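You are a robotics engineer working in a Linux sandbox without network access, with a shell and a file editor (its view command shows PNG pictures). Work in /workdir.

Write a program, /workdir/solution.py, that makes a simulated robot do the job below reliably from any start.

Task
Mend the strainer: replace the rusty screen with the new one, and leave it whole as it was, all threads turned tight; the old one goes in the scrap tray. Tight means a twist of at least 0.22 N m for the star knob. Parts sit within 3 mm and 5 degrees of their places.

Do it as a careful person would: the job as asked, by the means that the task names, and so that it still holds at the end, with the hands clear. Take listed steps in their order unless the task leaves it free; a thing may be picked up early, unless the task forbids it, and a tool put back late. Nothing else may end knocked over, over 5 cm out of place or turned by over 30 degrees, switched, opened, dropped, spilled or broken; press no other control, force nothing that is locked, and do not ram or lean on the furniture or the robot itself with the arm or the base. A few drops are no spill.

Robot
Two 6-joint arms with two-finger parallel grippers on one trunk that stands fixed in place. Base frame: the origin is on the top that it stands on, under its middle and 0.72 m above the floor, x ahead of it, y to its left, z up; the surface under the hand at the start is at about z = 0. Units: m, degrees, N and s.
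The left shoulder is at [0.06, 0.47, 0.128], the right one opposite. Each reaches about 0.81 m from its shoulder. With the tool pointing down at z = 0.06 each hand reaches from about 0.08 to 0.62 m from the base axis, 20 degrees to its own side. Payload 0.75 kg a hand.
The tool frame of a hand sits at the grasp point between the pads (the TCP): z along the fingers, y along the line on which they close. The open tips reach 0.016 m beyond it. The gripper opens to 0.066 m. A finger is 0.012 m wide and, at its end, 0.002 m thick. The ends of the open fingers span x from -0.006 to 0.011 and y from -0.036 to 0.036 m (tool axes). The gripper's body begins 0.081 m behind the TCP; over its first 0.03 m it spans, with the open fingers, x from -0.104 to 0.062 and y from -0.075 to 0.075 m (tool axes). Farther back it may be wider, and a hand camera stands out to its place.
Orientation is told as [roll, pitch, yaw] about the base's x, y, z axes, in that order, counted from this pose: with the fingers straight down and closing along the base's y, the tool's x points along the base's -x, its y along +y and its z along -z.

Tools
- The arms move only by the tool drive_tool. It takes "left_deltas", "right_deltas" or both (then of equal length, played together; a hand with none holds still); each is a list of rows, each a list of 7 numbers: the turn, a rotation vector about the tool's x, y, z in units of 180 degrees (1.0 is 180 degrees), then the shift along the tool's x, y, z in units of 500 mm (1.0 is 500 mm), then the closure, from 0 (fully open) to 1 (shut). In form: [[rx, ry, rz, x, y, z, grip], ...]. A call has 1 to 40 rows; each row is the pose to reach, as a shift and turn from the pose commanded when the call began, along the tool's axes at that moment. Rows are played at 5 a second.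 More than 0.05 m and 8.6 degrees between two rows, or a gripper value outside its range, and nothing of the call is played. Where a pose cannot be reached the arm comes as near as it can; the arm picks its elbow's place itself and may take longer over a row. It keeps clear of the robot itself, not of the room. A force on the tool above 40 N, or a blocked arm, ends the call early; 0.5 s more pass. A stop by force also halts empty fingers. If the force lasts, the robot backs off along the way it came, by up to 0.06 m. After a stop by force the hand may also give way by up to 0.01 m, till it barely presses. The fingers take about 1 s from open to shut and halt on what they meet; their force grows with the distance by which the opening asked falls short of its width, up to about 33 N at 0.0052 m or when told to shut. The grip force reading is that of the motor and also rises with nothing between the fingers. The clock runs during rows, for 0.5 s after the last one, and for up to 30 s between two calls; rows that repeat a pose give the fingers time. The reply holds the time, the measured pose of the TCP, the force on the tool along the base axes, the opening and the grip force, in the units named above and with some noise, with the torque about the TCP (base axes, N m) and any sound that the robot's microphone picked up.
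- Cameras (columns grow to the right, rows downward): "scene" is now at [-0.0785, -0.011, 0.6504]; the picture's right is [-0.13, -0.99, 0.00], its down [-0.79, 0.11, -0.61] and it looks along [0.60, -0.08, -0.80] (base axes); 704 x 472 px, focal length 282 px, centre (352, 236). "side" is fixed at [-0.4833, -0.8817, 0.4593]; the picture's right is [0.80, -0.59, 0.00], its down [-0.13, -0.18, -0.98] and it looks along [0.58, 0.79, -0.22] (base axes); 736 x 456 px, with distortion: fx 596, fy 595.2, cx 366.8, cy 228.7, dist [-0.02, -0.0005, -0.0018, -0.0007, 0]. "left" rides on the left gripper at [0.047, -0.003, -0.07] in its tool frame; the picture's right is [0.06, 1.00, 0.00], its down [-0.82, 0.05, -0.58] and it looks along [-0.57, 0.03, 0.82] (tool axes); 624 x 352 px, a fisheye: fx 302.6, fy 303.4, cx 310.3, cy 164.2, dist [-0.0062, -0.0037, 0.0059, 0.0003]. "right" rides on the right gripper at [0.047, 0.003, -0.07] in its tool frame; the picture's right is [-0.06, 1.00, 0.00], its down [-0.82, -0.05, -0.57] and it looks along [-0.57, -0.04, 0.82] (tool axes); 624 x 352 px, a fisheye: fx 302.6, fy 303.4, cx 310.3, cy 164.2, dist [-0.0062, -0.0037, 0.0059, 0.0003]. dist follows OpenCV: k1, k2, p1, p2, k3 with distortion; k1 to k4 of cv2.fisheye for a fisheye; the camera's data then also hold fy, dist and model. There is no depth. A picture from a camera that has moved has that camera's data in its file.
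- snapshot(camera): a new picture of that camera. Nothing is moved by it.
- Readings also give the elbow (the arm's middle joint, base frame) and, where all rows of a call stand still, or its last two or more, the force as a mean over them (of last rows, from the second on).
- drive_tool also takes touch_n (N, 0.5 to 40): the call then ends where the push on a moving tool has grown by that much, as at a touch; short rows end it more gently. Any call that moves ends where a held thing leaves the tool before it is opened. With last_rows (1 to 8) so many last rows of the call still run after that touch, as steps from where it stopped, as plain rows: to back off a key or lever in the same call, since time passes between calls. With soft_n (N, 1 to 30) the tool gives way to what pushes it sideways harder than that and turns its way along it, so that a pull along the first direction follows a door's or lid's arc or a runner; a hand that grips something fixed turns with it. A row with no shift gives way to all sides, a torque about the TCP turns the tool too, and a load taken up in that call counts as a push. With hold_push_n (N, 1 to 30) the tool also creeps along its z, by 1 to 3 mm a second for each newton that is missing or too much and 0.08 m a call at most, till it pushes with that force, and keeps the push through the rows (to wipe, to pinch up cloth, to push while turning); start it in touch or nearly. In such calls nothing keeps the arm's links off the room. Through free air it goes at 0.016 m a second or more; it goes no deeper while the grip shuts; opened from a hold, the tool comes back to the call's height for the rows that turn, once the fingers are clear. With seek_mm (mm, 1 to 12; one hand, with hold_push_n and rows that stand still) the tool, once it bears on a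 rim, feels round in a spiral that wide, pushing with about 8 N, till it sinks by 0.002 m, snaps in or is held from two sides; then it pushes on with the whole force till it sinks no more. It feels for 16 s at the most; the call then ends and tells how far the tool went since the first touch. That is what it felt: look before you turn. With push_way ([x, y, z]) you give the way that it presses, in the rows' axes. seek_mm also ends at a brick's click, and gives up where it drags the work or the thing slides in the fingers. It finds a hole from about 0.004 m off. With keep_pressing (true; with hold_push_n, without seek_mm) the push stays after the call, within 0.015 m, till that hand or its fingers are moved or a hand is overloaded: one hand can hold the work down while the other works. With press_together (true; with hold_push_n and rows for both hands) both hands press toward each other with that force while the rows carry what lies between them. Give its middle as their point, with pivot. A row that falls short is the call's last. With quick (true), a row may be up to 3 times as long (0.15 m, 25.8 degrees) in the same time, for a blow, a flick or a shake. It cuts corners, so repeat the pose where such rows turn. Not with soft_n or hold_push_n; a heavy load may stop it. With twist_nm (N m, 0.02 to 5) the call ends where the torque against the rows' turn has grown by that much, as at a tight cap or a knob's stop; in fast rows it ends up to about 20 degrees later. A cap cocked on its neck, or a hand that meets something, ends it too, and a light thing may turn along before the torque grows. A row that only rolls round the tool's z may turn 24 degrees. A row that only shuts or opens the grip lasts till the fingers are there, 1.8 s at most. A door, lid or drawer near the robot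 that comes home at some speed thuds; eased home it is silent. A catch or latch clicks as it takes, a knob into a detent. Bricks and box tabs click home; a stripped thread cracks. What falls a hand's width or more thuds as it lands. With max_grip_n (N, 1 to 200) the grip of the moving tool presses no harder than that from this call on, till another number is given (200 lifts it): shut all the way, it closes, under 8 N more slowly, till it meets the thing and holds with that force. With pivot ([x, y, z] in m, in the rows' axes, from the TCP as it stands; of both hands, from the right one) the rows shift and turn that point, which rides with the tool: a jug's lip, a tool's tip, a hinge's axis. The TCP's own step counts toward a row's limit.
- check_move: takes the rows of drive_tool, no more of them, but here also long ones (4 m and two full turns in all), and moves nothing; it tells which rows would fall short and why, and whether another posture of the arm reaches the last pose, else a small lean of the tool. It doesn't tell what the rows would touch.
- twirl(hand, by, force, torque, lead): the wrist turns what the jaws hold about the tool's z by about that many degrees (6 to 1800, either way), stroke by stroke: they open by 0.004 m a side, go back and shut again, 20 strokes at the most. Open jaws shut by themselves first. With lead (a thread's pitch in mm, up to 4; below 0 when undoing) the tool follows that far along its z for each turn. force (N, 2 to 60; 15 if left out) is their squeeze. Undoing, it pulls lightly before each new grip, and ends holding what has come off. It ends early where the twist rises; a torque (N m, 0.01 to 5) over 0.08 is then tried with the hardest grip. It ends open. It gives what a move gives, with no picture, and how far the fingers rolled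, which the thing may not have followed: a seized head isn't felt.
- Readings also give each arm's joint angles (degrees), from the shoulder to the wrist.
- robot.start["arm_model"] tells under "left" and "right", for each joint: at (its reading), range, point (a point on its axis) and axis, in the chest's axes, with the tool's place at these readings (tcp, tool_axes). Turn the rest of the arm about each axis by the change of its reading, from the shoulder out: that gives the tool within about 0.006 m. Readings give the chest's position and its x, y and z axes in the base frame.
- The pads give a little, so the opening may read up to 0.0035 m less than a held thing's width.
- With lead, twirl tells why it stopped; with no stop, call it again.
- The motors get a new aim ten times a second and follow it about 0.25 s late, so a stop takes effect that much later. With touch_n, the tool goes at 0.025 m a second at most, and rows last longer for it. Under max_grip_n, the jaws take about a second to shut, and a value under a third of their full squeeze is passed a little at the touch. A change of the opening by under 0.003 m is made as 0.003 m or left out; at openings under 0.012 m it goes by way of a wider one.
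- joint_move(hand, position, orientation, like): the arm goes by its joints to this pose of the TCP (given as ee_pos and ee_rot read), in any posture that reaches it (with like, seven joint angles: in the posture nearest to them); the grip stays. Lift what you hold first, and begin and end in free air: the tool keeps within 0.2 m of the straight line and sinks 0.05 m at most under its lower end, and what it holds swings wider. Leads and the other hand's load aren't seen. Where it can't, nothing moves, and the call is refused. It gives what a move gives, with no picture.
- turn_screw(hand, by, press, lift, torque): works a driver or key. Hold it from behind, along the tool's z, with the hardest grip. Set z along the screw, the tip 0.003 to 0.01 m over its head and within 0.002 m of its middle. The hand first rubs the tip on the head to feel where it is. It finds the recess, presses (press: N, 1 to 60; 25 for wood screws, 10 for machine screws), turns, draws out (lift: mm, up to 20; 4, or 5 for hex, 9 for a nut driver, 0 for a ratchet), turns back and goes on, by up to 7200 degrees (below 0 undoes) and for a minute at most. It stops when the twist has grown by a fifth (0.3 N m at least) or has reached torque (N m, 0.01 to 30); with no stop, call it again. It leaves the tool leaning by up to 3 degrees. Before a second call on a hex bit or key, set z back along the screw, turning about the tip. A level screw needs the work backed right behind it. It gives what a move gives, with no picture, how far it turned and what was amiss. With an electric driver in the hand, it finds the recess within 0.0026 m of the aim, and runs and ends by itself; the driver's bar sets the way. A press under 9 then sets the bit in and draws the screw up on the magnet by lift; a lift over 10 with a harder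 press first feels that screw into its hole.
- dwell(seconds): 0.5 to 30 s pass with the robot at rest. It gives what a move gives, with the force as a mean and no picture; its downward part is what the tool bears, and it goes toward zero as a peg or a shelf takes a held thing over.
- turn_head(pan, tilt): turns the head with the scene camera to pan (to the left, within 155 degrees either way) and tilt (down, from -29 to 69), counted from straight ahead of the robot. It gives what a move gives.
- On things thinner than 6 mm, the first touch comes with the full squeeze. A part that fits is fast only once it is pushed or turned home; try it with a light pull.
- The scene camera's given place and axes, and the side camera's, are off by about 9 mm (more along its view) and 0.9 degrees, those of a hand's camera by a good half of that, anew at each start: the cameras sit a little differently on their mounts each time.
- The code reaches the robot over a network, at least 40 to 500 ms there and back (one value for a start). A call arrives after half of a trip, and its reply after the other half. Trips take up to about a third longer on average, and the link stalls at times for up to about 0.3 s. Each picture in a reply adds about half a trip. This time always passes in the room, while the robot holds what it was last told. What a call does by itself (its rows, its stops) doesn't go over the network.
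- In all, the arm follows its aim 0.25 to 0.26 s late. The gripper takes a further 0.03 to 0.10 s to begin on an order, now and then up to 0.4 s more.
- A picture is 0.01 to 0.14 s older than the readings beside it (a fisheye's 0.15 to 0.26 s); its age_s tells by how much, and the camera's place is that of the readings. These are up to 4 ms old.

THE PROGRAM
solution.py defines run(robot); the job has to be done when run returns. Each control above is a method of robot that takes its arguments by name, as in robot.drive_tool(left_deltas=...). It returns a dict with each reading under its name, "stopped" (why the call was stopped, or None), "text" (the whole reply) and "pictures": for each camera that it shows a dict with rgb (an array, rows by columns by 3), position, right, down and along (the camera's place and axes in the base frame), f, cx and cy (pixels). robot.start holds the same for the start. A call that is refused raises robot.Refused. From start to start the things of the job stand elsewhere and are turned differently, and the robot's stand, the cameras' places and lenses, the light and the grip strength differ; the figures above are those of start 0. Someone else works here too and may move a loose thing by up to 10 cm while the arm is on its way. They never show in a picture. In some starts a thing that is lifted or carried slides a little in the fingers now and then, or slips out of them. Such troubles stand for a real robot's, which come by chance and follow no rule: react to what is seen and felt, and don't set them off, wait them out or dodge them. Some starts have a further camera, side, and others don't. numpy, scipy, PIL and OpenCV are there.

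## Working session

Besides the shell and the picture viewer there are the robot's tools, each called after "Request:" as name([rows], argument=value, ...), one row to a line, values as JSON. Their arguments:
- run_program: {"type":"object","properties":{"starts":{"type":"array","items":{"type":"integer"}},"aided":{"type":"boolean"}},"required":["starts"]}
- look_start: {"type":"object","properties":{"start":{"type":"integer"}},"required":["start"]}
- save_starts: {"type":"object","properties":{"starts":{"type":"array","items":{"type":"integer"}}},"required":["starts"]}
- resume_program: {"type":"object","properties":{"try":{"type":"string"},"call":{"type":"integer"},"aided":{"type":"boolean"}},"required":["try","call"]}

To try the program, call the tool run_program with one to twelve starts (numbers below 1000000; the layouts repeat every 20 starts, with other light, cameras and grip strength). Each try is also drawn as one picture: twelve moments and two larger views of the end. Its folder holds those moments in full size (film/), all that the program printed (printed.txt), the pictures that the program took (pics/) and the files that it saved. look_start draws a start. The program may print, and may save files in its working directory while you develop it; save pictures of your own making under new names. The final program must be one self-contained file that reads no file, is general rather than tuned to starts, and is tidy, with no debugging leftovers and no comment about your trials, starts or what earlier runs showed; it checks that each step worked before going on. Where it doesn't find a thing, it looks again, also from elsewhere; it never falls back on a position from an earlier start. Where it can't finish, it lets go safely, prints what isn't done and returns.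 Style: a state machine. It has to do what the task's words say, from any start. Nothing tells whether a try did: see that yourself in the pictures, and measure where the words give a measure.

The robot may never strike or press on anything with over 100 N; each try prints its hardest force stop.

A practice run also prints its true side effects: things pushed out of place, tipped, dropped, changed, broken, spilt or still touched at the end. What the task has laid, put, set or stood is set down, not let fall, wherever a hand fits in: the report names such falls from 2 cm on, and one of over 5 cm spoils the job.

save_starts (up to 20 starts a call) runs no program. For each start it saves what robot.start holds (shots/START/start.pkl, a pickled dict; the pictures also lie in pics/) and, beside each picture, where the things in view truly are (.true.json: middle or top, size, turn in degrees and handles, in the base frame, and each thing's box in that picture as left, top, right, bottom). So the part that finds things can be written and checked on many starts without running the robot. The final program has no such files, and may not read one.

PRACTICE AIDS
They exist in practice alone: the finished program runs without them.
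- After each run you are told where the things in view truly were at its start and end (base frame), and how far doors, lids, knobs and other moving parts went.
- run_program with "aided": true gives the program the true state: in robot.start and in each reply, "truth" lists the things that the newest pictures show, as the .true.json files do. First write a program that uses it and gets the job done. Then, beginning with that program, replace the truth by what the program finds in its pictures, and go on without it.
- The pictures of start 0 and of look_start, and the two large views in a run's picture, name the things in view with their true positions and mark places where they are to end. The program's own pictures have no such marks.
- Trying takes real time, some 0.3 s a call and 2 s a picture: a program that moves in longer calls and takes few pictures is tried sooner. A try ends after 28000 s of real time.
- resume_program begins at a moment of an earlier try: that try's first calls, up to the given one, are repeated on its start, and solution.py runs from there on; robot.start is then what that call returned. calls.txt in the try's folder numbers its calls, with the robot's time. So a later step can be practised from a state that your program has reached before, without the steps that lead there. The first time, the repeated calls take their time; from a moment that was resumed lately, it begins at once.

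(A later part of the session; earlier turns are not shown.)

```bash
cd /workdir; cat src/a_geometry.py src/b_solids.py src/c_parts.py src/f_bench.py
```

```text
import copy
import enum
import itertools
from functools import partial

import cv2
import numpy as np
from numpy.linalg import inv, norm
from scipy.spatial.transform import Rotation

# ---------------------------------------------------------------- poses

MM = 0.001
EYE = np.eye(4)
POINTING_DOWN = np.diag([-1.0, 1.0, -1.0])


def pose(rotation, position):
    matrix = np.eye(4)
    matrix[:3, :3], matrix[:3, 3] = rotation, position
    return matrix


def shift(x=0.0, y=0.0, z=0.0):
    return pose(np.eye(3), [x, y, z])


def turn(axis, degrees):
    return pose(Rotation.from_euler(axis, degrees, degrees=True).as_matrix(), np.zeros(3))


def from_vector(vector):
    """The pose of a rotation vector followed by a position."""
    return pose(Rotation.from_rotvec(vector[:3]).as_matrix(), vector[3:])


def to_vector(matrix):
    return np.r_[Rotation.from_matrix(matrix[:3, :3]).as_rotvec(), matrix[:3, 3]]


def from_axes(axes, position):
    u, _, vt = np.linalg.svd(np.array(axes, float).T)
    return pose(u @ vt, position)


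def apply(matrix, points):
    return np.asarray(points) @ matrix[:3, :3].T + matrix[:3, 3]


def above(position, yaw):
    """A tool pose with the fingers straight down."""
    return shift(*position) @ turn("z", yaw) @ pose(POINTING_DOWN, np.zeros(3))


def raised(matrix, height):
    return shift(z=height) @ matrix


def heading(matrix):
    """The yaw of a part or a tool in degrees, read from its y axis."""
    return np.degrees(np.arctan2(-matrix[0, 1], matrix[1, 1]))


def lean(matrix):
    """The angle in degrees between a pose's z axis and straight up."""
    return np.degrees(np.arccos(np.clip(matrix[2, 2], -1, 1)))


def wrap(angle, period=360.0):
    return (angle + period / 2) % period - period / 2


def between(start, end, share):
    swing = Rotation.from_matrix(start[:3, :3].T @ end[:3, :3]).as_rotvec()
    return pose(start[:3, :3] @ Rotation.from_rotvec(swing * share).as_matrix(),
                start[:3, 3] + share * (end[:3, 3] - start[:3, 3]))


def disc(radius, step):
    """Level offsets on a square grid within a radius."""
    axis = np.arange(-int(radius / step), int(radius / step) + 1) * step
    grid = np.stack(np.meshgrid(axis, axis, [0.0]), -1).reshape(-1, 3)
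    return grid[norm(grid, axis=1) <= radius + 1e-9]


def sigmas(degrees, millimetres):
    return np.r_[np.radians(np.broadcast_to(degrees, 3)), np.broadcast_to(millimetres, 3) * MM]


def jacobian(function, size):
    base = function(np.zeros(size))
    return base, np.stack([(function(step) - base) / 1e-6 for step in 1e-6 * np.eye(size)], -1)


# ---------------------------------------------------------------- solids

# How a surface looks. METAL may be lighter or darker than GREY. No edge next to a VAGUE surface is used.
GREY, BLUE, WARM, DARK, BRIGHT, METAL, VAGUE = range(7)


def line(start, end, count):
    """Points along a segment, and its direction at each."""
    start, end = np.asarray(start, float), np.asarray(end, float)
    share = (np.arange(count)[:, None] + 0.5) / max(count, 1)
    return start + share * (end - start), np.tile((end - start) / norm(end - start), (count, 1))


def joined(pieces):
    return tuple(np.concatenate(column) for column in zip(*pieces))


class Prism:
    """A convex outline (anticlockwise, mm) drawn out along z."""

    def __init__(self, outline, low, high, look, place=EYE, spacing=5):
        self.look, self.place = look, place
        corners, low, high = np.asarray(outline) * MM, low * MM, high * MM
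        following = np.roll(corners, -1, 0)
        outward = (following - corners)[:, ::-1] * [1, -1] / norm(following - corners, axis=1, keepdims=True)
        self.normals = np.vstack([np.c_[outward, np.zeros(len(corners))], [0, 0, 1], [0, 0, -1]])
        self.offsets = np.r_[(outward * corners).sum(1), high, -low]
        ends = [pair for a, b in zip(corners, following) for pair in (
            ([*a, low], [*b, low]), ([*a, high], [*b, high]), ([*a, low], [*a, high]))]
        self.samples = joined([line(a, b, int(norm(np.subtract(a, b)) / (spacing * MM) + 0.7)) for a, b in ends])

    def edges(self, eye):
        return self.samples

    def distance(self, points):
        return (points @ self.normals.T - self.offsets).max(1)

    def hit(self, eye, rays):
        slope = rays @ self.normals.T
        reach = (self.offsets - self.normals @ eye) / np.where(slope == 0, 1e-15, slope)
        near, far = np.where(slope < 0, reach, 0).max(1), np.where(slope >= 0, reach, np.inf).min(1)
        return np.where(near < far, near, np.inf)


class Tube:
    """A cylinder along z (mm), hollow where it has a bore."""

    def __init__(self, radius, low, high, look, place=EYE, bore=0.0, density=32):
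        self.radius, self.low, self.high, self.bore = radius * MM, low * MM, high * MM, bore * MM
        self.look, self.place, self.density = look, place, density
        angle = (np.arange(density) + 0.5) * 2 * np.pi / density
        circle = np.c_[np.cos(angle), np.sin(angle), 0 * angle]
        self.rims = [(circle * r + [0, 0, z], np.cross([0, 0, 1], circle))
                     for r in (self.radius, self.bore) if r for z in (self.low, self.high)]

    def edges(self, eye):
        spread = np.arccos(self.radius / max(self.radius, norm(eye[:2])))
        flanks = [self.radius * np.array([np.cos(angle), np.sin(angle)])
                  for angle in np.arctan2(eye[1], eye[0]) + np.array([-spread, spread])]
        return joined(self.rims + [line([*xy, self.low], [*xy, self.high], max(2, self.density // 4))
                                   for xy in flanks])

    def distance(self, points):
        across = norm(points[:, :2], axis=1)
        outside = np.c_[np.maximum(across - self.radius, self.bore - across if self.bore else -np.inf),
                        np.maximum(points[:, 2] - self.high, self.low - points[:, 2])]
        return norm(np.maximum(outside, 0), axis=1) + np.minimum(outside.max(1), 0)

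    def hit(self, eye, rays):
        a, b = (rays[:, :2] ** 2).sum(1) + 1e-15, rays[:, :2] @ eye[:2]

        def span(radius):
            root = np.sqrt(np.maximum(b * b - a * (eye[:2] @ eye[:2] - radius ** 2), 0))
            return (-b - root) / a, (-b + root) / a

        rise = np.where(rays[:, 2] == 0, 1e-15, rays[:, 2])
        low, high = (self.low - eye[2]) / rise, (self.high - eye[2]) / rise
        enter, leave = span(self.radius)
        near = np.maximum(np.maximum(np.minimum(low, high), enter), 0)
        far = np.minimum(np.maximum(low, high), leave)
        if self.bore:
            enter, leave = span(self.bore)
            near = np.where((near > enter) & (near < leave), leave, near)
        return np.where(near < far, near, np.inf)


def rectangle(x, y, y_low=None):
    y_low = -y if y_low is None else y_low
    return [(-x, y_low), (x, y_low), (x, y), (-x, y)]


def hexagon(radius):
    return [(radius * np.cos(angle), radius * np.sin(angle)) for angle in np.arange(6) * np.pi / 3]


def placed(solids, where=EYE):
    return [(solid, where @ solid.place) for solid in solids]


def cast(scene, eye, rays):
    """The distance to, and the look of, what each ray meets first."""
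    depth, look = np.full(len(rays), np.inf), np.full(len(rays), GREY)
    for solid, where in scene:
        reach = solid.hit((eye - where[:3, 3]) @ where[:3, :3], rays @ where[:3, :3])
        look[reach < depth] = solid.look
        depth = np.minimum(depth, reach)
    return depth, look


def edge_samples(scene, eye):
    pieces = []
    for solid, where in scene:
        points, directions = solid.edges((eye - where[:3, 3]) @ where[:3, :3])
        pieces.append((apply(where, points), directions @ where[:3, :3].T))
    return joined(pieces)


# ---------------------------------------------------------------- the strainer and its parts

STUD_Y = 0.056


def strainer_body():
    solids = [Prism(rectangle(44.2, 58.9), 0.5, 10.3, BLUE), Tube(25, 10, 45, BLUE, density=4),
              Tube(39.7, 44.7, 62.4, BLUE, bore=34, density=72), Tube(35, 44.7, 55, BLUE, density=4),
              Tube(31.5, 55, 56.5, VAGUE, density=4)]
    for side in (turn("z", 0), turn("z", 180)):
        pipe = side @ shift(z=0.0302) @ turn("x", -90)
        solids += [Prism(hexagon(7.15), 10.3, 13.9, GREY, side @ shift(x, 0.048), 4) for x in (-0.0338, 0.0338)]
        solids += [Tube(18.15, 20, 62, BLUE, pipe), Tube(13.5, 62, 112, GREY, pipe),
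                   Prism(hexagon(20.85), 85.15, 104.6, WARM, pipe, 4),
                   Prism(rectangle(10.9, 67, 36), 43, 54.8, BLUE, side),
                   Tube(8.5, 54.8, 93, VAGUE, side @ shift(y=STUD_Y), density=4),
                   Tube(4.5, 93, 121, VAGUE, side @ shift(y=STUD_Y), density=4)]
    return solids


def star_knob():
    return [Tube(6.35, 0, 23.05, WARM), Tube(10.5, 0.05, 9, DARK, density=16), Tube(15, 8, 23, DARK, density=24)] + [
        Tube(5.1, 8, 23, DARK, turn("z", angle) @ shift(0.0128), density=12) for angle in range(0, 360, 60)]


def clamp_bar():
    outline = [(12.5, 68), (9, 72), (-9, 72), (-12.5, 68), (-12.5, -68), (-9, -72), (9, -72), (12.5, -68)]
    return [Prism(outline, 13.9, 14, METAL)] + [
        Tube(4.6, 13.95, 14.05, DARK, shift(y=y), density=20) for y in (-STUD_Y, STUD_Y)]


BODY = strainer_body()
KNOB_RING = [Tube(6.35, 10, 23.1, WARM), Tube(12, 0, 23.05, GREY, density=4)]
KNOB = star_knob()
BAR = clamp_bar()
COVER = [Tube(31.9, 9, 10, WARM, density=48), Tube(30.2, 0, 9, WARM, density=48),
         Tube(23.2, 10, 35.3, WARM, density=40), Tube(21.9, 35, 37, WARM, density=40)]
NEW_SCREEN = [Tube(17.7, 66.9, 67, BRIGHT, bore=15.5, density=48), Tube(17.6, 0, 66.9, GREY, bore=15.6, density=4),
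              Tube(15.6, 25, 66.9, DARK, bore=15.5, density=4)]
RUSTY_SCREEN = [Tube(17.5, 0, 67, WARM)]
TRAY = [Prism(rectangle(65, 75), 0, 30, WARM, spacing=10)]
LEAFLET = [Prism([(-96.5, 0), (-96, 0), (55.5, 265), (55, 265)], -210, 210, BRIGHT, turn("x", 90), 12)]
LEAFLET_HULL = [Prism([(-96.5, 0), (96.5, 0), (55, 265)], -210, 210, VAGUE, turn("x", 90), 12)]
ROBOT_FOOT = [Tube(50, 0, 52, VAGUE, density=12), Tube(38, 50, 105, VAGUE, density=12),
              Tube(20, 0, 520, VAGUE, shift(z=0.1) @ turn("y", -17), density=12)] + [
    Tube(radius, 0, height, VAGUE, shift(0.06, y), density=12)
    for y in (-0.47, 0.47) for radius, height in ((115, 25), (75, 180))]
PALM = edge_samples(placed([
    Prism(rectangle(30, 75), -125, -81, VAGUE, spacing=15), Prism(rectangle(25, 25), -100, -58, VAGUE, shift(0.05), 15),
    Prism(rectangle(83, 35), -125, -81, VAGUE, shift(-0.021), 15), Tube(45, -230, -125, VAGUE, density=12)]),
    np.ones(3))[0]


def hand_points(width):
    """Points on the outside of the gripper, in the tool frame."""
    sections = [[(x, y, z) for x in xs for y in (0, thickness)] for xs, thickness, z in (
        ((-2, 9), 2.5, 16), ((-12, 16), 18, -18), ((-27, 28), 42, -58))]
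    finger = np.vstack([np.linspace(a, b, 4).reshape(-1, 3) for a, b in zip(sections, sections[1:])]) * MM
    return np.vstack([PALM] + [(finger + [0, width / 2, 0]) * [1, side, 1] for side in (-1, 1)])


def finger_edges(width):
    """Points on the fingers' outline in the tool frame, with directions that keep the finger on one side."""
    pieces = []
    for side in (-1, 1):
        near, far, root, corner, back = (np.array([x, side * (width / 2 / MM + y), z]) * MM for x, y, z in (
            (4.87, 0, 16), (-1.19, 0, 16), (-15.51, 3.92, -25), (8.68, 2.08, 16), (13.99, 13.2, -10)))
        for a, b, count in ((back, corner, 16), (near, far, 8), (far, root, 24)):
            points, directions = line(a + (b - a) / 10, b - (b - a) / 10, count)
            pieces.append((points, directions * side))
    return joined(pieces)


# ---------------------------------------------------------------- the bench

ON_A_LEVEL = sigmas([0.2, 0.2, 5], [5, 5, 0.4])


class Thing:
    """Something on the bench: how it looks, the room that it takes, and its pose while that is known."""

    def __init__(self, name, solids, hull, yaws, likeness_needed, blur=1.8):
        self.name, self.solids, self.marks, self.hull, self.place = name, solids, solids, hull, None
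        self.postures = [turn("z", yaw) for yaw in yaws]
        self.likeness_needed, self.blur = likeness_needed, blur
        self.points = edge_samples(placed(hull), np.ones(3))[0]
        self.height, self.radius = self.points[:, 2].max(), norm(self.points[:, :2], axis=1).max()


class Part(Thing):
    """A part of the strainer. It is gripped along its x axis, and again after each turn by its period."""

    def fitted(self, seat, entry, grip_height, width, period=15):
        self.seat, self.entry, self.grip_height, self.width, self.period = seat, entry, grip_height, width, period
        self.place, self.seated = seat, True
        return self

    def grasps(self, tilts):
        return [above((0, 0, self.grip_height - abs(tilt) / 6 * MM), 90 + yaw) @ turn("y", tilt)
                for yaw in range(0, 360, self.period) for tilt in tilts]

    def turned(self, place):
        return [place @ turn("z", yaw) for yaw in range(0, 360, 180 if self.period == 180 else 15)]


class Knob(Part):
    """A star knob. Its turns are counted in degrees from the thread's start."""

    PITCH, THREAD = 0.00125, 2160

    def __init__(self, name, y):
        super().__init__(name, KNOB, [Tube(18.5, 0, 22.9, VAGUE, density=12)], range(0, 60, 10), 0.35)
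        self.fitted(shift(0, y, 0.107), 0.013, 0.0235, 0.031, 60)
        self.marks, self.turns, self.tight = KNOB_RING, self.THREAD, True

    @property
    def on_thread(self):
        return raised(self.seat, self.PITCH * (self.THREAD - np.clip(self.turns, 0, self.THREAD)) / 360)


class Bench:
    """All that is known of the bench, in the strainer's frame."""

    def __init__(self):
        screen = [Tube(17.8, 0, 67, VAGUE, density=12)]
        self.base, self.overview = EYE, None
        self.knobs = [Knob("left star knob", STUD_Y), Knob("right star knob", -STUD_Y)]
        self.bar = Part("clamp bar", BAR, [Prism(rectangle(12.7, 72.2), 0, 14.2, VAGUE, spacing=12)],
                        range(0, 180, 5), 0.5).fitted(shift(z=0.093), 0.027, 0.019, 0.0246, 180)
        self.cover = Part("cover", COVER, [Tube(32.2, 0, 10.3, VAGUE, density=16), Tube(23.5, 10, 37, VAGUE, density=12)],
                          [0], 0.45).fitted(shift(z=0.056), 0.027, 0.034, 0.0463)
        self.old_screen = Part("rusty screen", RUSTY_SCREEN, screen, [0], 0.45).fitted(
            shift(z=0.016), 0.04, 0.066, 0.0342)
        self.new_screen = Part("new screen", NEW_SCREEN, screen, [0], 0.22, 0.8).fitted(
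            shift(z=0.016), 0.04, 0.066, 0.0342)
        self.new_screen.place, self.new_screen.seated = None, False
        self.tray = Thing("scrap tray", TRAY, [Prism(rectangle(66, 76), 0, 31, VAGUE, spacing=20)], range(0, 180, 10), 0.4)
        self.leaflet = Thing("leaflet", LEAFLET, LEAFLET_HULL, range(-45, 46, 3), 0.35)
        self.things = [*self.knobs, self.bar, self.cover, self.old_screen, self.new_screen, self.tray, self.leaflet]

    def surroundings(self, *without):
        return placed(ROBOT_FOOT, self.base) + [
            piece for thing in self.things if thing.place is not None and thing not in without
            for piece in placed(thing.hull, thing.place)]

    def scene(self, *without):
        return placed(BODY) + self.surroundings(*without)

    def seated(self):
        return [thing for thing in self.things if isinstance(thing, Part) and thing.seated]

    def landmarks(self):
        return placed(BODY) + [piece for knob in self.knobs if knob.tight for piece in placed(KNOB_RING, knob.seat)]

    def clearance(self, points, *without):
        return np.min([solid.distance(apply(inv(where), points)) for solid, where in self.scene(*without)], axis=0)

    def spot(self, view, thing, centre, radius, load=()):
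        """The pose of a thing that lies anywhere within a radius, or None."""
        view = view.hide(self.scene(thing) + list(load))
        score, where = search(view, thing.solids, thing.postures, np.asarray(centre, float), radius, thing.blur)
        return where if score > thing.likeness_needed else None

    def confirm(self, view, thing, expected, load=()):
        """The exact pose of a thing that lies about where it is expected, or None."""
        postures = [pose(expected[:3, :3], np.zeros(3))]
        score, where = search(view.hide(load), thing.solids, postures, expected[:3, 3], 0.012, min(thing.blur, 1.4))
        fit = fit_part(view, thing.marks, where, self.scene(thing) + list(load), ON_A_LEVEL, (6, 4, 2, 2))
        good = score > 0.6 * thing.likeness_needed and fit.agreeing >= 10 and fit.share > 0.45
        return fit.where if good else None

    def free_spots(self, part, shoulder):
        """Poses on bare table for a part; first those that are roomy, easy to reach and near to its seat."""
        spots = disc(0.42, 0.02)
        reach, on_top = norm((spots - shoulder)[:, :2], axis=1), apply(inv(self.base), spots)[:, 0] > 0.02
        spots = spots[on_top & (reach > 0.18) & (reach < 0.56)]
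        busy = norm(self.overview.slopes(1.5).reshape(*self.overview.blocked.shape, 2, 2), axis=3).max(2) > 0.75
        headroom = np.min([self.clearance(spots + [0, 0, height], part) for height in (0.18, 0.26, 0.34)], axis=0)
        awkward = 4 * np.maximum(0, abs(norm((spots - shoulder)[:, :2], axis=1) - 0.35) - 0.12) + 4 * np.maximum(0, 0.14 - headroom)
        awkward += 1.5 * np.maximum(0, 0.06 - spots[:, 0])
        margin, choices = disc(0.025, 0.0125)[:, None], []
        for posture in (EYE, turn("z", 90))[:2 if part.period == 180 else 1]:
            points = spots[:, None] + apply(posture, part.points)
            rooms = self.clearance(points.reshape(-1, 3), part).reshape(len(spots), -1).min(1)
            costs = norm(spots - part.seat[:3, 3], axis=1) + awkward + 12 * np.maximum(0, 0.055 - rooms)
            for spot, outline, room, cost in zip(spots, points, rooms, costs):
                pixels = self.overview.project(outline * [1, 1, 0] + margin).reshape(-1, 2)
                if room > 0.025 and self.overview.shows(pixels).all() and not busy[tuple(pixels.astype(int).T[::-1])].any():
                    choices.append((cost, shift(*spot) @ posture))
        return [where for _, where in sorted(choices, key=lambda choice: choice[0])]
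```

```bash
cd /workdir; cat src/d_vision.py
```

```text
# ---------------------------------------------------------------- pictures

HUE_OF_LOOK = np.array([0.0, 0.3, -0.45, 0.0, 0.0, 0.0, 0.0])
LIGHT_OF_LOOK = np.array([0, 0, 0, -1, 1, 0, 0])


class View:
    """A picture with its lens and its camera's pose."""

    def __init__(self, picture, camera):
        self.camera, self.rgb = camera, picture["rgb"]
        self.focal = np.array([picture["f"], picture.get("fy", picture["f"])])
        self.centre = np.array([picture["cx"], picture["cy"]])
        self.fisheye = np.r_[picture["dist"][::-1], 1] if picture.get("model") == "fisheye" else None
        self.blocked = np.zeros(self.rgb.shape[:2], np.uint8)
        image = cv2.GaussianBlur(self.rgb.astype(np.float32), (0, 0), 0.6) + 3
        lit = image[::4, ::4].reshape(-1, 3)
        lit = lit[(lit[:, 1] >= np.percentile(lit[:, 1], 45)) & (lit[:, 2] >= 0.85 * lit[:, 0])]
        self.image = image / np.median(lit / lit[:, 1:2], axis=0).astype(np.float32)

    def project(self, points, camera=None):
        camera = self.camera if camera is None else camera
        local = (np.asarray(points) - camera[:3, 3]) @ camera[:3, :3]
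        if self.fisheye is None:
            return self.centre + self.focal * local[..., :2] / np.maximum(local[..., 2:], 1e-3)
        radius = norm(local[..., :2], axis=-1, keepdims=True) + 1e-12
        angle = np.arctan2(radius, local[..., 2:])
        return self.centre + self.focal * local[..., :2] / radius * angle * np.polyval(self.fisheye, angle ** 2)

    def rays(self, pixels):
        flat = (np.asarray(pixels, float) - self.centre) / self.focal
        radius = norm(flat, axis=-1, keepdims=True) + 1e-12
        angle = np.arctan(radius)
        if self.fisheye is not None:
            for _ in range(5):
                angle = radius / np.polyval(self.fisheye, angle ** 2)
        return np.concatenate([flat / radius * np.sin(angle), np.cos(angle)], -1) @ self.camera[:3, :3].T

    def at_height(self, pixels, height):
        rays, eye = self.rays(pixels), self.camera[:3, 3]
        return eye + rays * (height - eye[2]) / np.minimum(rays[..., 2:], -1e-3)

    def shows(self, pixels, margin=4):
        rows, columns = self.blocked.shape
        inside = ((pixels > margin) & (pixels < np.array([columns, rows]) - 1 - margin)).all(-1)
        index = np.where(inside[..., None], pixels, 0).round().astype(int)
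        return inside & (self.blocked[index[..., 1], index[..., 0]] == 0)

    def sample(self, pixels):
        pixels = pixels.astype(np.float32)
        return cv2.remap(self.image, pixels[..., 0], pixels[..., 1], cv2.INTER_LINEAR,
                         borderMode=cv2.BORDER_REPLICATE)

    def block_fingers(self, tool, width):
        for side in (-1, 1):
            for hull in ([(-1.5, 0, 16.3), (9, 0, 16.3), (9, 2.3, 16.3), (-27, 7, -58), (16, 18, -18), (16, 0, -18)],
                         [(-27, 7, -58), (16, 0, -18), (24, 0, -45), (28, 45, -30), (-20, 80, -60), (18, 45, -15)]):
                corners = np.array([(x, side * (width / 2 / MM + y), z) for x, y, z in hull]) * MM
                dense = np.vstack([line(a, b, 8)[0] for i, a in enumerate(corners) for b in corners[:i]] + [corners])
                pixels = self.project(apply(tool, dense)).round().astype(np.int32)
                cv2.fillConvexPoly(self.blocked, cv2.convexHull(pixels), 1)
        self.blocked = cv2.dilate(self.blocked, np.ones((7, 7), np.uint8))

    def normals(self, points, directions):
        pixels = self.project(points)
        along = self.project(points + 1e-4 * directions) - pixels
        return pixels, along[:, ::-1] * [-1, 1] / (norm(along, axis=1, keepdims=True) + 1e-12)

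    def outline(self, target, scene, room=2.0, only_shown=True):
        """The target's edge points that can be seen between two different looks, each some pixels wide."""
        eye, scene = self.camera[:3, 3], target + scene
        points, directions = edge_samples(target, eye)
        keep = np.flatnonzero(self.shows(self.project(points)) | (not only_shown))
        distance = norm(points[keep] - eye, axis=1)
        keep = keep[cast(scene, eye, (points[keep] - eye) / distance[:, None])[0] > distance - MM]
        points = points[keep]
        pixels, normals = self.normals(points, directions[keep])
        probes = pixels + np.array([-room, -0.15, 0.15, room])[:, None, None] * normals
        a, b, c, d = cast(scene, eye, self.rays(probes.reshape(-1, 2)))[1].reshape(4, -1)
        keep = (a == b) & (c == d) & (b != c) & (b != VAGUE) & (c != VAGUE)
        return points[keep], pixels[keep], normals[keep], b[keep], c[keep]

    def find_edges(self, pixels, normals, before, after, reach):
        """How far along each normal the look turns from before to after, and where it does at all."""
        side = 4
        steps, rows = np.arange(-reach - 2, reach + 2.01, 0.5), np.arange(len(pixels))
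        colour = self.sample(pixels[:, None] + steps[:, None] * normals[:, None])
        light, hue = colour[..., 0] + colour[..., 2], hue_of(colour)
        first, second = HUE_OF_LOOK[before][:, None], HUE_OF_LOOK[after][:, None]
        by_hue, brighter = first != second, np.sign(LIGHT_OF_LOOK[after] - LIGHT_OF_LOOK[before])[:, None]
        signal = np.where(by_hue, (hue - first) / np.where(by_hue, second - first, 1), np.log(light))
        low, high = signal[:, :-2 * side], signal[:, 2 * side:]
        rising = np.where(by_hue, 1, np.where(brighter == 0, np.sign(high - low), brighter))
        misfit = (0.7 * np.maximum(0, low - 0.3) + 0.7 * np.maximum(0, 0.6 - high)
                  + np.maximum(0, -0.4 - low) * (first == 0) + np.maximum(0, high - 1.4) * (second == 0))
        score = np.where(by_hue, np.minimum(high, 1.2) - np.maximum(low, -0.2) - misfit,
                         np.minimum((high - low) * rising, 1))
        steep = np.minimum((signal[:, side + 1:1 - side] - signal[:, side - 1:-1 - side]) * rising, 0.6)
        best = np.argmax(score + 0.5 * steep - 0.25 * np.abs(steps[side:-side]) / reach, axis=1)
        window = rows[:, None], best[:, None] + np.arange(2 * side + 1)
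        hue, light = hue[window], light[window]
        ends = light[:, [0, -1]]
        half_hue = (hue[:, [0, -1]] * ends).sum(1, keepdims=True) / ends.sum(1, keepdims=True)
        level = np.where(by_hue, (hue - half_hue) * np.sign(second - first),
                         (light - ends.mean(1, keepdims=True)) * rising[rows, best][:, None])
        crossing = (level[:, :-1] <= 0) & (level[:, 1:] > 0)
        at = np.argmax(crossing * (10 - np.abs(np.arange(2 * side) - side + 0.5)), axis=1)
        found = crossing[rows, at] & (score[rows, best] > np.where(by_hue[:, 0], 0.3, 0.12))
        share = level[rows, at] / np.where(found, level[rows, at] - level[rows, at + 1], 1)
        return steps[best + at] + 0.5 * share, found

    def hide(self, scene, margin=5):
        """A copy of this view with the solids blocked out."""
        view = copy.copy(self)
        mask = np.zeros_like(self.blocked)
        for piece in scene:
            points = edge_samples([piece], self.camera[:3, 3])[0]
            ahead = points[(points - self.camera[:3, 3]) @ self.camera[:3, 2] > 0.01]
            if len(ahead) > 2:
                cv2.fillConvexPoly(mask, cv2.convexHull(self.project(ahead).round().astype(np.int32)), 1)
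        view.blocked = self.blocked | cv2.dilate(mask, np.ones((margin, margin), np.uint8))
        return view

    def slopes(self, blur):
        """The directions in which light and hue rise; of length 1 at a clear edge and 0 on plain ground."""
        fields = []
        for channel in (np.log(self.image[..., 0] + self.image[..., 2]), hue_of(self.image)):
            slope = np.dstack(np.gradient(cv2.GaussianBlur(channel, (0, 0), blur))[::-1])
            fields.append(slope / np.hypot(norm(slope, axis=2, keepdims=True), 0.035 / blur))
        return (np.dstack(fields) * (self.blocked == 0)[..., None]).astype(np.float32)


def hue_of(colour):
    """Blue against warm, whatever the shading."""
    return (colour[..., 2] - colour[..., 0]) / (colour[..., 2] + colour[..., 0])


class Fit:
    """A pose fitted to edges: what the edges tell of it, and how many of them agree."""

    def __init__(self, where, information=None, agreeing=0, expected=0):
        self.where, self.information = where, np.zeros((6, 6)) if information is None else information
        self.agreeing, self.share = agreeing, agreeing / max(expected, 1)


def fit_pose(start, edges_at, moved, spread, reaches, prior=None):
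    """Fit a pose to a picture's edges.

    edges_at(pose) gives the view and its outline; moved(view, pose, points, step) gives the pixels
    to which a small step of the pose takes the outline's points. The prior holds with that spread.
    """
    where, prior, result = start, start if prior is None else prior, Fit(start)
    stiffness = np.diag(1 / spread ** 2)
    for reach in reaches:
        view, (points, pixels, normals, before, after) = edges_at(where)
        if len(points) < 6:
            return Fit(where)
        offsets, found = view.find_edges(pixels, normals, before, after, reach)
        _, slopes = jacobian(lambda step: (moved(view, where, points, step) * normals).sum(1), 6)
        step, scale = np.zeros(6), reach / 2
        for _ in range(3):
            weights = found / (1 + ((offsets - slopes @ step) / scale) ** 2) / max(0.5, reach / 4) ** 2
            information = slopes.T @ (slopes * weights[:, None])
            step = np.linalg.solve(information + stiffness,
                                   slopes.T @ (weights * offsets) + stiffness @ to_vector(inv(where) @ prior))
            scale = max(0.4, scale * 0.6)
        where = where @ from_vector(step)
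        result = Fit(where, information, int((found & (np.abs(offsets - slopes @ step) < 0.8)).sum()), len(points))
    return result


def camera_moved(view, camera, points, step):
    return view.project(points, camera @ from_vector(step))


def part_moved(view, where, points, step):
    return view.project(apply(where @ from_vector(step) @ inv(where), points))


def fit_camera(view, target, scene, spread, reaches, prior=None):
    def edges_at(camera):
        view.camera = camera
        return view, view.outline(target, scene)

    fit = fit_pose(view.camera, edges_at, camera_moved, spread, reaches, prior)
    view.camera = fit.where
    return fit


def fit_part(view, solids, start, scene, spread, reaches, prior=None, offset=EYE):
    return fit_pose(start, lambda where: (view, view.outline(placed(solids, where @ offset), scene)),
                    part_moved, spread, reaches, prior)


def fit_mount(view, width, told):
    """The hand camera's pose in the tool frame, from the outline of the fingers."""
    points, directions = finger_edges(width)

    def edges_at(mount):
        view.camera = mount
        return view, (points, *view.normals(points, directions),
                      np.full(len(points), DARK), np.full(len(points), GREY))

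    guesses = np.stack(np.meshgrid(*(np.arange(-r, r + 0.1, s) for r, s in ((11, 1), (11, 1), (22, 2)))), -1)
    guesses = guesses.reshape(-1, 3) * MM
    _, (_, _, normals, _, _) = edges_at(told)
    pixels = view.project(points[::2] - (guesses @ told[:3, :3].T)[:, None])
    inside, outside = (view.sample(pixels + s * normals[::2]).max(2) for s in (-3, 3))
    table = np.percentile(view.image[..., 1], 75)
    start = told @ shift(*guesses[np.argmax(np.clip((outside - inside) / table, -0.1, 0.4).mean(1))])
    return fit_pose(start, edges_at, camera_moved, sigmas(0.5, 6), (6, 4, 3, 2, 2), told)


def likeness(view, field, target, shifts):
    """How well the target's outline follows the picture's slopes after each of these shifts, up to 1."""
    points, _, normals, before, after = view.outline(target, [], 0.3, False)
    if len(points) < 12:
        return np.zeros(len(shifts))
    keep = slice(None, None, 1 + len(points) // 120)
    points, normals, before, after = points[keep], normals[keep], before[keep], after[keep]
    pixels = view.project(points + shifts[:, None]).astype(np.float32)
    seen = cv2.remap(field, pixels[..., 0], pixels[..., 1], cv2.INTER_LINEAR)
    bluer = np.sign(HUE_OF_LOOK[after] - HUE_OF_LOOK[before])
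    sign = np.where(bluer != 0, bluer, np.sign(LIGHT_OF_LOOK[after] - LIGHT_OF_LOOK[before]))
    slope = np.where(bluer[:, None] != 0, seen[..., 2:], seen[..., :2])
    across = slope[..., 0] * normals[:, 0] + slope[..., 1] * normals[:, 1]
    along = slope[..., 0] * normals[:, 1] - slope[..., 1] * normals[:, 0]
    return (np.where(sign == 0, np.abs(across), across * sign) - 0.5 * np.abs(along)).mean(1)


def search(view, solids, postures, centre, radius, blur):
    """Slide solids about on a level round a centre. Gives the best likeness and the pose that has it."""
    field, best = view.slopes(blur), (-1.0, EYE)
    distance = norm(view.camera[:3, 3] - centre)
    tile = min(0.2 * distance, 1.4 * radius)
    shifts = disc(tile * 0.72, 1.2 * blur * distance / view.focal[0])
    for middle in centre + disc(radius + 0.35 * tile, tile):
        if view.shows(view.project(middle + disc(tile, tile / 2)), 0).any():
            for posture in postures:
                scores = likeness(view, field, placed(solids, shift(*middle) @ posture), shifts)
                if scores.max() > best[0]:
                    best = scores.max(), shift(*(middle + shifts[scores.argmax()])) @ posture
    return best


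def hue_match(view, scene, search):
    """The shift in pixels at which the scene's blue and warm surfaces best match the picture, and how well."""
    rows, columns = view.blocked.shape
    grid = np.stack(np.meshgrid(np.arange(1.5, columns - 2, 4), np.arange(1.5, rows - 2, 4)), -1)
    look = cast(scene, view.camera[:3, 3], view.rays(grid.reshape(-1, 2)))[1].reshape(grid.shape[:2])
    model = np.sign(HUE_OF_LOOK[look]).astype(np.float32)
    hue = hue_of(view.image)
    seen = (np.clip((hue - 0.12) / 0.1, 0, 1) - np.clip((-hue - 0.2) / 0.15, 0, 1)) * (view.blocked == 0)
    seen = cv2.resize(seen.astype(np.float32), model.shape[::-1], interpolation=cv2.INTER_AREA)
    pad = search // 4
    score = cv2.matchTemplate(cv2.copyMakeBorder(seen, pad, pad, pad, pad, cv2.BORDER_CONSTANT), model, cv2.TM_CCORR)
    _, best, _, at = cv2.minMaxLoc(score)
    return 4.0 * (np.array(at) - pad), best / max(1.0, np.abs(model).sum())


def aim_roughly(view, scene, landmark, search):
    """Turn a view's camera so that the scene falls roughly where the picture has it."""
    pixel = view.project(landmark)
    expected, seen = view.rays(pixel), view.rays(pixel + hue_match(view, scene, search)[0])
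    view.camera = pose(Rotation.from_rotvec(np.cross(seen, expected)).as_matrix() @ view.camera[:3, :3],
                       view.camera[:3, 3])
```

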